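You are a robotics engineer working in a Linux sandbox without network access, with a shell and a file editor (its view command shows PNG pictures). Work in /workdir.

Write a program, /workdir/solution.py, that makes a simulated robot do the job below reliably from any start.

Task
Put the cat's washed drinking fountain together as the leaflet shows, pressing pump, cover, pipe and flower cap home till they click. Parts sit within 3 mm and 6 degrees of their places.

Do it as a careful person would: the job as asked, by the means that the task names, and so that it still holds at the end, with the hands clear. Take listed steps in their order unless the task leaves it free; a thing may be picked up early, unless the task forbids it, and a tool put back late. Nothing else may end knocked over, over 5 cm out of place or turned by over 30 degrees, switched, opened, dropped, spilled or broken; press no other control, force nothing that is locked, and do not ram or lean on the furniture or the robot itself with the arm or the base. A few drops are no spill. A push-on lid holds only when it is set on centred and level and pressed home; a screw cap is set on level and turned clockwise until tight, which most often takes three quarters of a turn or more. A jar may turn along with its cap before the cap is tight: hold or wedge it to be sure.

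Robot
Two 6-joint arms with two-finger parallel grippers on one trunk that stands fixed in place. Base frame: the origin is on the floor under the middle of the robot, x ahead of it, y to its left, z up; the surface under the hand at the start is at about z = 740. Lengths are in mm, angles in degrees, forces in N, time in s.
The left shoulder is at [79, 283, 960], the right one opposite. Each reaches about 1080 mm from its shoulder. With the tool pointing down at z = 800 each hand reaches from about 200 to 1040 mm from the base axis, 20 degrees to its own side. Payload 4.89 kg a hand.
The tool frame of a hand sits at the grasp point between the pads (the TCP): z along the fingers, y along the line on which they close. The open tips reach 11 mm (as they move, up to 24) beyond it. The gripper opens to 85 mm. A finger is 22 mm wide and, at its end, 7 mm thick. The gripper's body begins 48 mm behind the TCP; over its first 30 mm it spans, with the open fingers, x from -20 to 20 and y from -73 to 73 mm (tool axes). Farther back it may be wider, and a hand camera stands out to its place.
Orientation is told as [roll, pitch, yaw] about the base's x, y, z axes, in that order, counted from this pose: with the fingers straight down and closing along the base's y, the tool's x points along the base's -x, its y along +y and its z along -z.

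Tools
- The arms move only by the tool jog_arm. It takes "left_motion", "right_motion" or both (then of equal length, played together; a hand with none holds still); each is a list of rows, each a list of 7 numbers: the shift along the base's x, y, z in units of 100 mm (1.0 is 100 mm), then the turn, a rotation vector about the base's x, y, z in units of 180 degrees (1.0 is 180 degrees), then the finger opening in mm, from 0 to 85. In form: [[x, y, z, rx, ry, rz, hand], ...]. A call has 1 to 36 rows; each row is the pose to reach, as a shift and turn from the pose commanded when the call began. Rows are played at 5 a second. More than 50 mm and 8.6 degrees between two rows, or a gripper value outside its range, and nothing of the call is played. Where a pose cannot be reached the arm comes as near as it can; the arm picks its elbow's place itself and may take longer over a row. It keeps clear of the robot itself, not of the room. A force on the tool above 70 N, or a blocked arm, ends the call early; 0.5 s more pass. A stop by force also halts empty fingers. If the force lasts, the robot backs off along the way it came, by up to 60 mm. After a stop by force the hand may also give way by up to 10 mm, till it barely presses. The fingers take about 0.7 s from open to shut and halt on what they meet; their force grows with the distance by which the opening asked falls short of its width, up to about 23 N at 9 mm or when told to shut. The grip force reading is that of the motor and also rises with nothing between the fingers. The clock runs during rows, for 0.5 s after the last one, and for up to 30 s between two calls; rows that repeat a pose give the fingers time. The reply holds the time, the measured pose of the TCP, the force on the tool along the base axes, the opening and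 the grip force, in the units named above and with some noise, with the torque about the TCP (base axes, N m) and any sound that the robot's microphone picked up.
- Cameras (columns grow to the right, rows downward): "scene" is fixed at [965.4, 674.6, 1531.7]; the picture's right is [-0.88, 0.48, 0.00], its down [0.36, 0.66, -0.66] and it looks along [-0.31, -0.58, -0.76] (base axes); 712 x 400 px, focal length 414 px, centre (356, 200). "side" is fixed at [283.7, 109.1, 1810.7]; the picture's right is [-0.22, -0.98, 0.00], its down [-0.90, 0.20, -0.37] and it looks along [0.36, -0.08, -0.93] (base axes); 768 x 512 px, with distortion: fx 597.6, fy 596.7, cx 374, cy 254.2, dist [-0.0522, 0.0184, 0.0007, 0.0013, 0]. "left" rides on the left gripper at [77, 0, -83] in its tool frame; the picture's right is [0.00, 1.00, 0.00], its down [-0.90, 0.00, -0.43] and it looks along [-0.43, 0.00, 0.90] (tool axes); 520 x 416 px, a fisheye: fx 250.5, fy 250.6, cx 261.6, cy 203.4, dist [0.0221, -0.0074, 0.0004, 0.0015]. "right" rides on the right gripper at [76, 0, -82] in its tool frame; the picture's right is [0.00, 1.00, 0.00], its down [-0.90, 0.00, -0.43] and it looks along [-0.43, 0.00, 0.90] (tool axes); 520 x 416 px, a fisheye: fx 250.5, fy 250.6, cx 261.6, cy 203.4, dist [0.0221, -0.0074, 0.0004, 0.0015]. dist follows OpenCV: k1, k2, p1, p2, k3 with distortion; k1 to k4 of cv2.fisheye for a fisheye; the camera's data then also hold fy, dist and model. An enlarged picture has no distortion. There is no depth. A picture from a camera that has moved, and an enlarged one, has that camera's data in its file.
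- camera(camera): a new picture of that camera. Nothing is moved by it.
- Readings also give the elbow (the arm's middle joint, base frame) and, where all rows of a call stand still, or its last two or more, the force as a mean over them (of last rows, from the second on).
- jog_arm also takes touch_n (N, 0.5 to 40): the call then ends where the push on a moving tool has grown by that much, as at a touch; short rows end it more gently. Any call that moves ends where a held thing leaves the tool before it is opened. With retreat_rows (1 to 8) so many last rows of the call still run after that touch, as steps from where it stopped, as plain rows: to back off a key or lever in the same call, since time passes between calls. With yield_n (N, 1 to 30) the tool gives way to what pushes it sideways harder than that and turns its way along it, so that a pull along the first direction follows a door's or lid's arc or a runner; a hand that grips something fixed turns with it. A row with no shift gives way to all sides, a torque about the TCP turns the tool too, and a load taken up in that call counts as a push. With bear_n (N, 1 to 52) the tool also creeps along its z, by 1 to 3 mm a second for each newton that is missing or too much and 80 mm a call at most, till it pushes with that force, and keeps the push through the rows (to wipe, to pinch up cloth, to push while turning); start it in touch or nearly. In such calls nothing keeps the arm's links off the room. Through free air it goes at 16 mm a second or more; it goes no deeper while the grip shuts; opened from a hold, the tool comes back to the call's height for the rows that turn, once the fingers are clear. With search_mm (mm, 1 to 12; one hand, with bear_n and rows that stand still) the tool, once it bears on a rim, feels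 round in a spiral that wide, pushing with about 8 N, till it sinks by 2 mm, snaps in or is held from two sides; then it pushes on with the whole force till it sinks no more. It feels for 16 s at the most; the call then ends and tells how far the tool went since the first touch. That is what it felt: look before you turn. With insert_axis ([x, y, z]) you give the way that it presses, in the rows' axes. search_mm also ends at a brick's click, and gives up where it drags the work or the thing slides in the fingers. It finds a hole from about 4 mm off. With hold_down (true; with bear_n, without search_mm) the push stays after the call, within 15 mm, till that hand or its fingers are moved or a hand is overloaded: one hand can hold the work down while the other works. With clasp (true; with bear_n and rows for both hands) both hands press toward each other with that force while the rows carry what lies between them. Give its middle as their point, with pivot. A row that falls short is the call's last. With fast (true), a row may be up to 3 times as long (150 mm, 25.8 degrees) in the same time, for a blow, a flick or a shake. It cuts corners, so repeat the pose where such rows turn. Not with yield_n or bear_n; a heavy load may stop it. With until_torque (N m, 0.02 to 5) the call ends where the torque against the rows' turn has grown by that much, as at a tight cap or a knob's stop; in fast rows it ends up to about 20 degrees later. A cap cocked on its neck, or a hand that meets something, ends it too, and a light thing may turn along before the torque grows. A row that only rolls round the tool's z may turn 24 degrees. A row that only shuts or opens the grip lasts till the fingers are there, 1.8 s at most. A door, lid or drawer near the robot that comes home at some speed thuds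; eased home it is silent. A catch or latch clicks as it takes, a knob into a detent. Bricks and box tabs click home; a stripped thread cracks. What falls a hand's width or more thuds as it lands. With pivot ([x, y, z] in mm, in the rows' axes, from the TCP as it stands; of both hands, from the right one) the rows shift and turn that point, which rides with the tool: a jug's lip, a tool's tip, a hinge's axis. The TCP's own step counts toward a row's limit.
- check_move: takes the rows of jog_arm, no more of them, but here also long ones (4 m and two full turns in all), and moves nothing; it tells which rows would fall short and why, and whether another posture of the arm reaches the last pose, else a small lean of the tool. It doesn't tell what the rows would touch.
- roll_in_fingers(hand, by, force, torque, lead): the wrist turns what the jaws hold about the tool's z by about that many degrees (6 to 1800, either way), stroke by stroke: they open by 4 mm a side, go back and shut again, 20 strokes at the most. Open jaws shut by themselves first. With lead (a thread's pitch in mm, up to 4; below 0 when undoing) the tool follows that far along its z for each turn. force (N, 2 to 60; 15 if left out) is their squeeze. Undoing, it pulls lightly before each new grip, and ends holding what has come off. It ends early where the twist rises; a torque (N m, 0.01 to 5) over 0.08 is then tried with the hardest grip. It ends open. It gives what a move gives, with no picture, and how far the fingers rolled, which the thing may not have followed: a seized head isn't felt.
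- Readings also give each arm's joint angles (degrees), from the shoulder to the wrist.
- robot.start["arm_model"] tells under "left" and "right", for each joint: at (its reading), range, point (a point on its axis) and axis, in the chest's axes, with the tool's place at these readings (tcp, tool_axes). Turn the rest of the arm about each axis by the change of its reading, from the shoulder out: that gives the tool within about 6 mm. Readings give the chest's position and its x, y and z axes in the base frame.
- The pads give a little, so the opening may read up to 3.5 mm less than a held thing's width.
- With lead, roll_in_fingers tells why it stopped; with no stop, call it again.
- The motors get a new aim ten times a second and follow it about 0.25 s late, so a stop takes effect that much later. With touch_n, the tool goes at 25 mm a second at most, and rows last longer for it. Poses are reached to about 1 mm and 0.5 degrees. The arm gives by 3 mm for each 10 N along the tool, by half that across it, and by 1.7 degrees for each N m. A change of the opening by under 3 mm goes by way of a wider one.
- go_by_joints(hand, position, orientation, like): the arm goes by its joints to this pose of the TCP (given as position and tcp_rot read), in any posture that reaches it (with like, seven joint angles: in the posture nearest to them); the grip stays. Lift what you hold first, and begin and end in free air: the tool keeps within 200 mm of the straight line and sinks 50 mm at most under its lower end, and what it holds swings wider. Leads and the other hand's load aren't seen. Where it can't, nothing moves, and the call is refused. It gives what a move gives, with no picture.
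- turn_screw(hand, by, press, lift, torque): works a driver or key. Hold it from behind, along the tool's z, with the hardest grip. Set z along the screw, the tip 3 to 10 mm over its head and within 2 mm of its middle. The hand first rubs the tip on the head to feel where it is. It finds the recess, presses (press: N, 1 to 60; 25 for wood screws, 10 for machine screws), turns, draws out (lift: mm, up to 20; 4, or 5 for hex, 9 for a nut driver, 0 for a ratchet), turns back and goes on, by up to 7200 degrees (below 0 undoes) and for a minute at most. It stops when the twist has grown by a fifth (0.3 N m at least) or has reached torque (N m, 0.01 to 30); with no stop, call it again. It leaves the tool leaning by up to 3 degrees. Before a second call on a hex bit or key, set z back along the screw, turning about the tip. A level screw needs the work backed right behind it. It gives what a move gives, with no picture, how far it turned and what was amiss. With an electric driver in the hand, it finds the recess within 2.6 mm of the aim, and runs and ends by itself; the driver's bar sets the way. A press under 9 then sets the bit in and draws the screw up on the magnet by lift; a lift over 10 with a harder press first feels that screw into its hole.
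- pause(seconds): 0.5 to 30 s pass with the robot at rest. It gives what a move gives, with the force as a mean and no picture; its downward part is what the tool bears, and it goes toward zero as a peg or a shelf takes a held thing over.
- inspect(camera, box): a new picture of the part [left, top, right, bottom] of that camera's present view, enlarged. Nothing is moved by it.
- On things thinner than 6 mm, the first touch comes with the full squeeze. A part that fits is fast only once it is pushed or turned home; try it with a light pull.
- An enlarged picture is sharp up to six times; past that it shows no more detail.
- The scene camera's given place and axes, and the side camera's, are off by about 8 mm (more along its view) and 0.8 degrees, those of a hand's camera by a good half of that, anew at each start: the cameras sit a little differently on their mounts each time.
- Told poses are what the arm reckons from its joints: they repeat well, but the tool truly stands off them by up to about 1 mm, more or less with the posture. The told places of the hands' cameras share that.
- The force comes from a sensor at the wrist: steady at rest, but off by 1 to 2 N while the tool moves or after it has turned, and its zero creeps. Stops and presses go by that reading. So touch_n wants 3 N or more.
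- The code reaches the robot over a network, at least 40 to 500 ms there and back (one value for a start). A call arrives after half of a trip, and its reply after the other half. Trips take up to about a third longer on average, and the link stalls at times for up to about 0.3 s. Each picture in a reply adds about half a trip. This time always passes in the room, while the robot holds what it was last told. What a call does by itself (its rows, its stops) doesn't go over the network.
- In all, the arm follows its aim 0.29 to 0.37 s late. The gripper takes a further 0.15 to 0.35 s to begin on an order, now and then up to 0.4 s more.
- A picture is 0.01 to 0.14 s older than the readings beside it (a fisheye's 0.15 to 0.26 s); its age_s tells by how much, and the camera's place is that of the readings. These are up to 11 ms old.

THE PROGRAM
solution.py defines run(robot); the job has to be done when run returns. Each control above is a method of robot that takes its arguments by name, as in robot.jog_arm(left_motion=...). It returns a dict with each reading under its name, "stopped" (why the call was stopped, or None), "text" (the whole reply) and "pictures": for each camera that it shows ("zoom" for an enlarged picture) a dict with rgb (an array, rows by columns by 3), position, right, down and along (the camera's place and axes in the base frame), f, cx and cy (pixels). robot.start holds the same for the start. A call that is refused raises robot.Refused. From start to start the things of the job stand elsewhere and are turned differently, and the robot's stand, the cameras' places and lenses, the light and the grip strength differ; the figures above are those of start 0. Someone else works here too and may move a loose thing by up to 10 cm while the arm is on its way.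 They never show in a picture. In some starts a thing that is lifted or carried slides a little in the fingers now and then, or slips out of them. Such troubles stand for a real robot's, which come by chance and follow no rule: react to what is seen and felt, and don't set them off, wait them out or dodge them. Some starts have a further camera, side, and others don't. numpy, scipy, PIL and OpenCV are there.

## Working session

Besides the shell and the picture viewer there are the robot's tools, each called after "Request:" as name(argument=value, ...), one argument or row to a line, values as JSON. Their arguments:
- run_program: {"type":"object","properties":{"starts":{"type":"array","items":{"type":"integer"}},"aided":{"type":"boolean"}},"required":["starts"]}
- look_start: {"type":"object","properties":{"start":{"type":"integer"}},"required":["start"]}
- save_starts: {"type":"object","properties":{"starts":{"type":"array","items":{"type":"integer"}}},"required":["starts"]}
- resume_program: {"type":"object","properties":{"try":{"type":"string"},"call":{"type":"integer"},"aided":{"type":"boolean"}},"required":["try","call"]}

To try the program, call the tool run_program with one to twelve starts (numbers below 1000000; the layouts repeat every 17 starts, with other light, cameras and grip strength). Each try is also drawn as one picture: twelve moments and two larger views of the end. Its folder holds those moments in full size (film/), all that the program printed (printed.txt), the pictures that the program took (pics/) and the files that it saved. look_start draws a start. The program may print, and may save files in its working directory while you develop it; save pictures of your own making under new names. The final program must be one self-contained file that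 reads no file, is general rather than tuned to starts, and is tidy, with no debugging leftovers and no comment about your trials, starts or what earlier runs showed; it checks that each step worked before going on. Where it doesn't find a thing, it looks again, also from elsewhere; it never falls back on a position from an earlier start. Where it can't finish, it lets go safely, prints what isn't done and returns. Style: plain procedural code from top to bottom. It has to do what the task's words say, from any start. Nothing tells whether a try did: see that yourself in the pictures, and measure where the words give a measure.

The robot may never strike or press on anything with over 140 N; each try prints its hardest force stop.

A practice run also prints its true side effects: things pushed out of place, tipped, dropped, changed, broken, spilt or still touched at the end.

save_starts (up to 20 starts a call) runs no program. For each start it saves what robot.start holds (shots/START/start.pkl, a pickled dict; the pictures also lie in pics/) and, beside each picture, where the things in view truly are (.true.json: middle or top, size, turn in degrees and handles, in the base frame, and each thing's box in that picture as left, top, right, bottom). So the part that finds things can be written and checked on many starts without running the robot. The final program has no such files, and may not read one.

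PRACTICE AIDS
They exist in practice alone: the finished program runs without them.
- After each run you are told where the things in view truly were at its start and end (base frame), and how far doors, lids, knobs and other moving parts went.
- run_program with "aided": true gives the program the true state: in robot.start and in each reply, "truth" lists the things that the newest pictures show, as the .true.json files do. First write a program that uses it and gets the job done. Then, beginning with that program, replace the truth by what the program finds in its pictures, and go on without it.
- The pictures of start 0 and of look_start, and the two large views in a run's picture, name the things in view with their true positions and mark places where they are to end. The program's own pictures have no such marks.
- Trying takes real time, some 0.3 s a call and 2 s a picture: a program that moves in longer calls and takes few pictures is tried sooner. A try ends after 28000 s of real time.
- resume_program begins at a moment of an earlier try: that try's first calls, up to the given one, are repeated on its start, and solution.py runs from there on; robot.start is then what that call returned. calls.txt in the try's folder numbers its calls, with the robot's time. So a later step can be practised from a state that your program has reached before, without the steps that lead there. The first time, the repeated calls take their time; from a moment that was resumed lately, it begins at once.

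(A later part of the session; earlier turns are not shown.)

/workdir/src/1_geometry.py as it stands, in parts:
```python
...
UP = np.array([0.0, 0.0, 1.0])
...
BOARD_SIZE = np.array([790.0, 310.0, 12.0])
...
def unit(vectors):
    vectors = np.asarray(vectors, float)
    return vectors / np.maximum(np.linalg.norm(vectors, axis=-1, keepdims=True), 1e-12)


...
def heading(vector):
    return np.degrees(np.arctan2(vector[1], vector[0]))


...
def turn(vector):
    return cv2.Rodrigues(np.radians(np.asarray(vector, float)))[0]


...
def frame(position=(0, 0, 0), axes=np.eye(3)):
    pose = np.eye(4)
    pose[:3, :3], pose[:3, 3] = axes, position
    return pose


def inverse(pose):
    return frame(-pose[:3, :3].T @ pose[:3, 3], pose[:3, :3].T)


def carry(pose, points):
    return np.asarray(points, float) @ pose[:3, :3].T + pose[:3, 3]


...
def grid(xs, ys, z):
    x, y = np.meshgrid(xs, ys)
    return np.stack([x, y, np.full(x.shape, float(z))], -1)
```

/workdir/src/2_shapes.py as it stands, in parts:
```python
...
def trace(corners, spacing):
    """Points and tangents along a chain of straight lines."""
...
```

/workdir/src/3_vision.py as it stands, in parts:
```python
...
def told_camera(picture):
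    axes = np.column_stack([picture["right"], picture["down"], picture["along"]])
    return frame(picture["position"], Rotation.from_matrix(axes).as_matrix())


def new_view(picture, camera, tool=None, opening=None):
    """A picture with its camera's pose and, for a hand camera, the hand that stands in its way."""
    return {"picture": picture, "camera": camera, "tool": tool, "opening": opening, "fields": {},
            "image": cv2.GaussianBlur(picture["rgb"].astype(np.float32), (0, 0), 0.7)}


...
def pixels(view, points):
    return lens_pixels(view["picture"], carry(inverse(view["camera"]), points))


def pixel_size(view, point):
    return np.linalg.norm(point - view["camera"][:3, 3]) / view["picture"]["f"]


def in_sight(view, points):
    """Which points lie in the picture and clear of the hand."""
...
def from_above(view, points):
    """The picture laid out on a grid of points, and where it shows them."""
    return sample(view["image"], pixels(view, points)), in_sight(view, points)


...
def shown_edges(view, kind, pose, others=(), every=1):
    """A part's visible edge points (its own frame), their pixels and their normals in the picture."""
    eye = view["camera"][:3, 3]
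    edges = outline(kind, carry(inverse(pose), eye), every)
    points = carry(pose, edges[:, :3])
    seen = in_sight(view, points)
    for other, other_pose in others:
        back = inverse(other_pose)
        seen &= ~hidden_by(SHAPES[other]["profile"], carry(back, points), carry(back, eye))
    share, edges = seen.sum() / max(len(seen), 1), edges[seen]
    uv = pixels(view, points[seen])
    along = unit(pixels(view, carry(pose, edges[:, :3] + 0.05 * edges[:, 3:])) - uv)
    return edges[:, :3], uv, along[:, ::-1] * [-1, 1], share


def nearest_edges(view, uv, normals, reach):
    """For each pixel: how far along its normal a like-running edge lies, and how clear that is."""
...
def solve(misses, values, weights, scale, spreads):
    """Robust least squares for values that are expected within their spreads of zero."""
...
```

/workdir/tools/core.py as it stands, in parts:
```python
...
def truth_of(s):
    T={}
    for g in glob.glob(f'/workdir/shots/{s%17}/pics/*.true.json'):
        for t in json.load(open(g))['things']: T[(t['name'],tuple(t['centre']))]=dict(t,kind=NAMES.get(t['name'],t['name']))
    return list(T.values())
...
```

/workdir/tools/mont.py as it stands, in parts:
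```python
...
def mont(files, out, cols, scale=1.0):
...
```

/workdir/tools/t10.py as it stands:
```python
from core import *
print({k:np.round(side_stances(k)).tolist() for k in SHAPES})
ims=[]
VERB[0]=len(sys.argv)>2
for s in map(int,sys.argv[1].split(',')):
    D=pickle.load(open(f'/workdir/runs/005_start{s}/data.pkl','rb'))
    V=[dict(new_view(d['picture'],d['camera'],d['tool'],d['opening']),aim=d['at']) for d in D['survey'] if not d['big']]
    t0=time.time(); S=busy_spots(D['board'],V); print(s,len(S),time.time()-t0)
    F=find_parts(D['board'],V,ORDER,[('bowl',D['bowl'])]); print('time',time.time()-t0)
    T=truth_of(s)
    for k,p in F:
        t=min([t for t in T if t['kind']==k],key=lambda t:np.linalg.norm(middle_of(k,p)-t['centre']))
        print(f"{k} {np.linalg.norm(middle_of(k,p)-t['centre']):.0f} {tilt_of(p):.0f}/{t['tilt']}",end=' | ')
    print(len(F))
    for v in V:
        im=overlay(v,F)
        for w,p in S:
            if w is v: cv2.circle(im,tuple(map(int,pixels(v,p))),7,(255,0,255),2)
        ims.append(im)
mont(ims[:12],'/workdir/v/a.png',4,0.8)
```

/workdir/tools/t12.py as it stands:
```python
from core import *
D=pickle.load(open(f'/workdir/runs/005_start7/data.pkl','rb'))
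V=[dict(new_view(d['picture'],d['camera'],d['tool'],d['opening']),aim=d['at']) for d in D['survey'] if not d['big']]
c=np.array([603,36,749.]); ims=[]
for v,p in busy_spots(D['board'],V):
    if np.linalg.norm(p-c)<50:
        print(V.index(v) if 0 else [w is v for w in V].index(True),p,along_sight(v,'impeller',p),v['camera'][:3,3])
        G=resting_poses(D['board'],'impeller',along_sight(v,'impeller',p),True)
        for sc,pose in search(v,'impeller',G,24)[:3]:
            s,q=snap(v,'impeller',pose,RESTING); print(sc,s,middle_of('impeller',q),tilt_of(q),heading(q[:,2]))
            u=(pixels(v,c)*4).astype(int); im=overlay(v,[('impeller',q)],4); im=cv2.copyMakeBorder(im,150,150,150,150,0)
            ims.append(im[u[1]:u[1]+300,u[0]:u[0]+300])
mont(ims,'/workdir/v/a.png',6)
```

View /workdir/v/a.png

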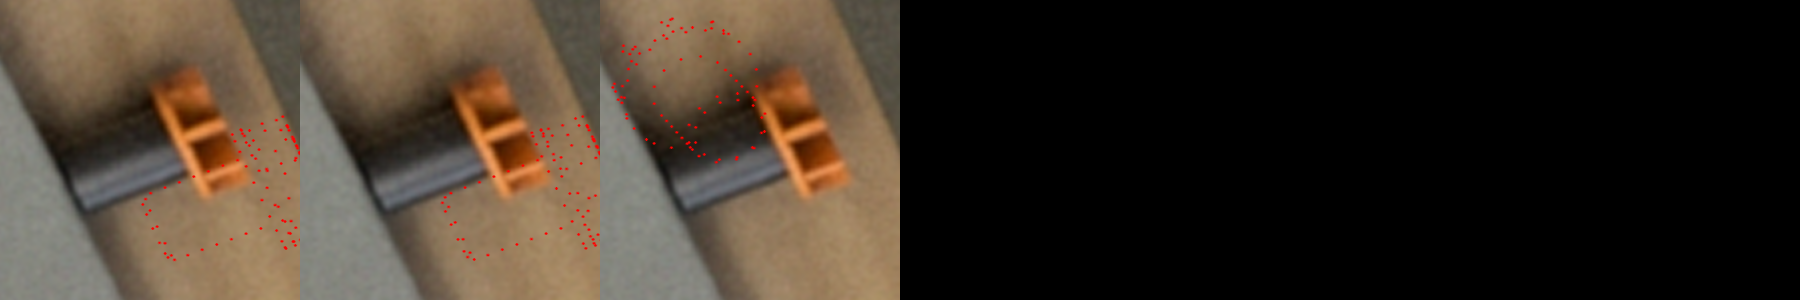

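```bash
cd /workdir; python - <<'E'
s=open('src/3_vision.py').read()
old=s[s.index("    share, edges = seen.sum()"):s.index("    along = unit(pixels(view, carry(pose, edges")]
new='''    share, edges, uv = seen.sum() / max(len(seen), 1), edges[seen], pixels(view, points[seen])
    cells = np.floor(uv * pixel_size(view, pose[:3, 3]) / (0.9 * every ** 0.5)) @ [1, 10000]
    apart = np.unique(cells, return_index=True)[1]
    edges, uv = edges[apart], uv[apart]
'''
s=s.replace(old,new)
open('src/3_vision.py','w').write(s)
E
cd tools; python t12.py;  python t10.py 7,0,11,13 | grep -v ^found
```

```text
0 [594.95  34.68 760.84] [592.02  28.73 770.19] [ 478.44 -202.69 1133.66]
0.21474405 0.2739965612789665 [609.37  53.99 748.63] 75.05205163650089 135.7159925403934
0.20242396 0.3979238726857884 [603.09  36.14 746.81] 76.37783093494309 134.88204799126876
0.12375372 0.2370837001736064 [610.52  41.   749.16] 72.80466230864731 124.74992271218458
{'bowl': [180.0, 90.0], 'motor': [180.0, 90.0], 'impeller': [180.0, 74.0], 'cover': [142.0, 180.0, 90.0], 'sleeve': [90.0], 'pipe': [90.0], 'tray': [180.0], 'pod': [180.0, 90.0], 'lid': [180.0], 'collar': [180.0], 'ring': [180.0], 'cap': [169.0, 180.0, 90.0]}
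7 70 1.9171156883239746
time 27.59567403793335
tray 2 0/0 | lid 1 0/0 | collar 8 1/0 | ring 1 1/0 | pod 1 0/0 | pod 2 4/0 | motor 1 1/0 | pipe 1 0/0 | cap 2 3/0 | pod 1 3/0 | sleeve 2 0/0 | cover 1 1/0 | impeller 2 76/76 | 13
0 70 1.8063979148864746
time 34.77023696899414
lid 2 0/0 | tray 3 0/0 | ring 1 1/0 | collar 11 17/18 | pipe 1 0/0 | cap 1 0/0 | pod 2 1/0 | pod 1 20/20 | impeller 2 1/0 | pod 3 1/0 | sleeve 1 0/0 | motor 2 1/0 | cover 1 35/35 | 13
11 59 1.7774763107299805
time 25.598555326461792
tray 2 0/0 | lid 2 0/0 | collar 9 0/0 | ring 2 1/0 | pipe 2 0/0 | cap 1 2/0 | pod 3 3/0 | pod 2 21/21 | sleeve 1 1/0 | pod 2 2/0 | impeller 1 2/0 | motor 1 31/32 | cover 2 1/0 | 13
13 68 1.7307188510894775
time 26.180538415908813
tray 2 0/0 | lid 2 0/0 | collar 10 22/22 | pod 2 0/0 | cap 2 44/43 | ring 3 1/0 | pipe 3 0/0 | pod 1 1/0 | motor 1 1/0 | pod 4 4/0 | impeller 2 2/0 | sleeve 2 1/0 | cover 2 21/20 | 13
```

```bash
cd /workdir/tools; cat > t13.py <<'E'
from core import *
for s in (7,0,11,13):
    D=pickle.load(open(f'/workdir/runs/005_start{s}/data.pkl','rb')); t=[t for t in truth_of(s) if t['kind']=='board'][0]
    print(s,carry(inverse(D['board']),t['centre']),heading(D['board'][:,0]),t)
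ims=[]
for s in range(0,17,2):
    st=pickle.load(open(f'/workdir/shots/{s+(s==2)}/start.pkl','rb')); s=s+(s==2); t=[t for t in truth_of(s) if t['kind']=='board'][0]
    B=frame(np.r_[t['centre'][:2],740],turn([0,0,t['yaw']])); p=st['pictures'].get('side',st['pictures']['scene'])
    im,_=from_above(new_view(p,told_camera(p)),carry(B,grid(np.arange(-550,550,2.),np.arange(450,-250,-2.),0))); im=im[...,::-1].astype(np.uint8).copy()
    for x in (-200,0,200): cv2.line(im,((x+550)//2,0),((x+550)//2,350),(255,0,255),1)
    ims.append(im)
mont(ims,'/workdir/v/a.png',3)
E
python t13.py
```

```text
7 [ 0.65 -1.24  3.16] -135.0 {'name': 'fountain parts board', 'centre': [612.0, -194.0, 754.0], 'size': [790.0, 310.0, 28.0], 'yaw': -135.0, 'tilt': 0, 'foot_top_z': [740.0, 768.0], 'box': [-20, -69, 292, 299], 'kind': 'board'}
0 [-0.27 -1.18  1.94] -135.0 {'name': 'fountain parts board', 'centre': [647.0, -18.0, 754.0], 'size': [790.0, 310.0, 28.0], 'yaw': -135.0, 'tilt': 0, 'foot_top_z': [740.0, 768.0], 'box': [-5, -3, 270, 329], 'kind': 'board'}
11 [ 5.44 -1.21  1.26] -135.0 {'name': 'fountain parts board', 'centre': [682.0, 18.0, 754.0], 'size': [790.0, 310.0, 28.0], 'yaw': -135.0, 'tilt': 0, 'foot_top_z': [740.0, 768.0], 'box': [-10, 0, 284, 356], 'kind': 'board'}
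13 [-0.48 -1.05  1.91] -135.0 {'name': 'fountain parts board', 'centre': [682.0, -124.0, 754.0], 'size': [790.0, 310.0, 28.0], 'yaw': -135.0, 'tilt': 0, 'foot_top_z': [740.0, 768.0], 'box': [-6, -31, 285, 318], 'kind': 'board'}
```

View /workdir/v/a.png

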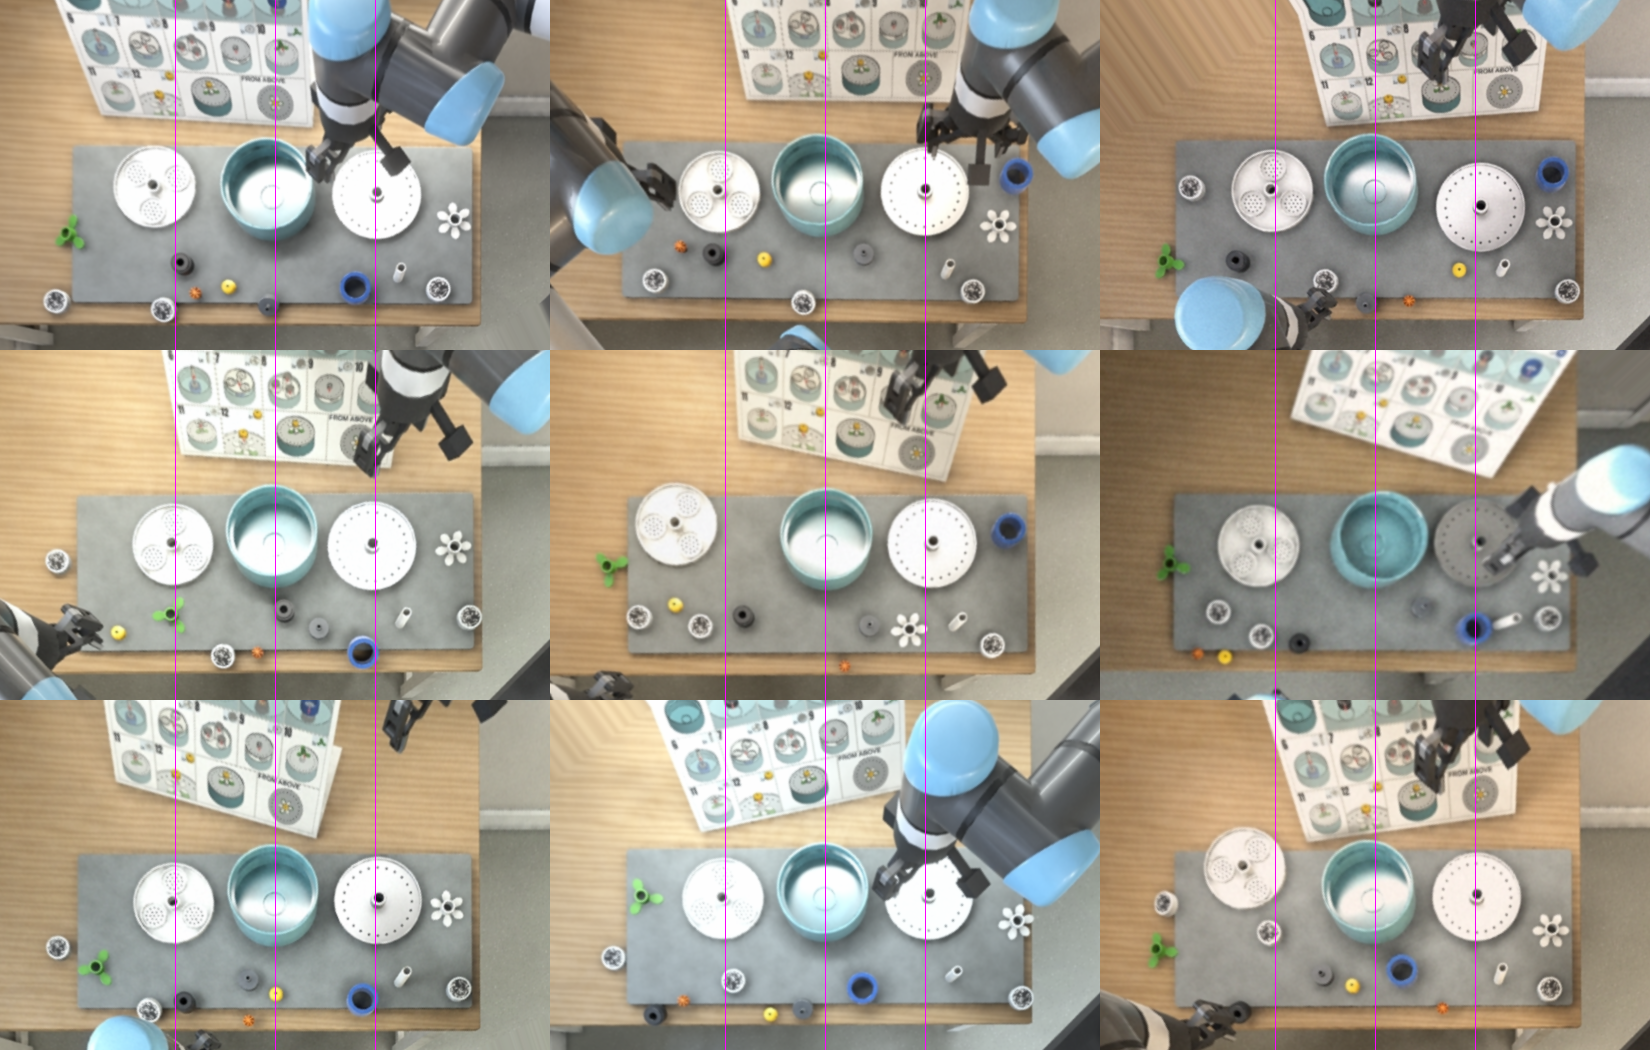

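```bash
cd /workdir; cat >> src/3_vision.py <<'E'


def refine_board(views, board):
    """Pulls the board's outline onto the edges in sharper views."""
    x, y, _ = BOARD_SIZE / 2
    rim = trace([(x, y, 0), (-x, y, 0), (-x, -y, 0), (x, -y, 0), (x, y, 0)], 6.0)
    outward = np.cross(rim[:, 3:], UP)

    def moved(v):
        return board @ frame([v[0], v[1], 0], turn([0, 0, v[2]]))

    values = np.zeros(3)
    for reach in (9, 5, 3):
        pairs = []
        for view in views:
            flank = ((carry(inverse(board), view["camera"][:3, 3]) - rim[:, :3]) * outward).sum(1) > 0
            points = rim[:, :3] - np.outer(flank, UP) * BOARD_SIZE[2]
            seen = in_sight(view, carry(moved(values), points))
            if seen.sum() > 8:
                uv, ahead = (pixels(view, carry(moved(values), points + k * rim[:, 3:])[seen]) for k in (0, 1))
                normals = unit(ahead - uv)[:, ::-1] * [-1, 1]
                offset, strength = nearest_edges(view, uv, normals, reach / pixel_size(view, view["aim"]))
                pairs.append((view, points[seen], uv + offset[:, None] * normals, normals, strength))
        values = solve(lambda v: np.concatenate([((pixels(view, carry(moved(v), points)) - found) * normals).sum(1)
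                                                 for view, points, found, normals, _ in pairs]),
                       values, np.concatenate([pair[4] for pair in pairs]), reach / 2, (8, 8, 1))
    return moved(values)
E
cd tools; cat > t13.py <<'E'
from core import *
for s in (7,0,11,13):
    D=pickle.load(open(f'/workdir/runs/005_start{s}/data.pkl','rb')); t=[t for t in truth_of(s) if t['kind']=='board'][0]
    V=[dict(new_view(d['picture'],d['camera'],d['tool'],d['opening']),aim=d['at']) for d in D['survey'] if not d['big']]
    B=refine_board(V,D['board'])
    print(s,carry(inverse(D['board']),t['centre']),carry(inverse(B),t['centre']),heading(B[:,0]))
A=D['arms']['right']; print({k:v for k,v in A.items() if k not in('lens',)})
E
python t13.py
```

```text
7 [ 0.65 -1.24  3.16] [-0.25 -0.44  3.16] -134.9289545238468
0 [-0.27 -1.18  1.94] [ 1.52 -0.6   1.94] -135.1387111404542
11 [ 5.44 -1.21  1.26] [ 0.87 -1.26  1.26] -135.05052107526367
13 [-0.48 -1.05  1.91] [-1.06 -0.54  1.91] -135.02612922823525
{'base': array([  60.02, -420.01,  960.  ]), 'offset': np.float64(133.94266000000002), 'upper': np.float64(425.0065852089434), 'fore': np.float64(392.08331056725405), 'wrist': np.float64(99.99591), 'hand': np.float64(242.02858), 'rest': array([[  -1.  ,    0.  ,    0.  ,  430.02],
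       [   0.  ,    1.  ,    0.  , -483.01],
       [   0.  ,    0.  ,   -1.  , 1130.  ],
       [   0.  ,    0.  ,    0.  ,    1.  ]]), 'mount': array([[ -0.  ,  -0.9 ,  -0.43,  76.8 ],
       [  1.  ,  -0.  ,  -0.  ,  -0.3 ],
       [ -0.  ,  -0.43,   0.9 , -83.2 ],
       [  0.  ,   0.  ,   0.  ,   1.  ]]), 'correction': array([[ 1.  ,  0.  , -0.01,  2.2 ],
       [-0.  ,  1.  ,  0.01,  2.43],
       [ 0.01, -0.01,  1.  , -2.58],
       [ 0.  ,  0.  ,  0.  ,  1.  ]]), 'bowl shift': None, 'opening': 85.0}
```

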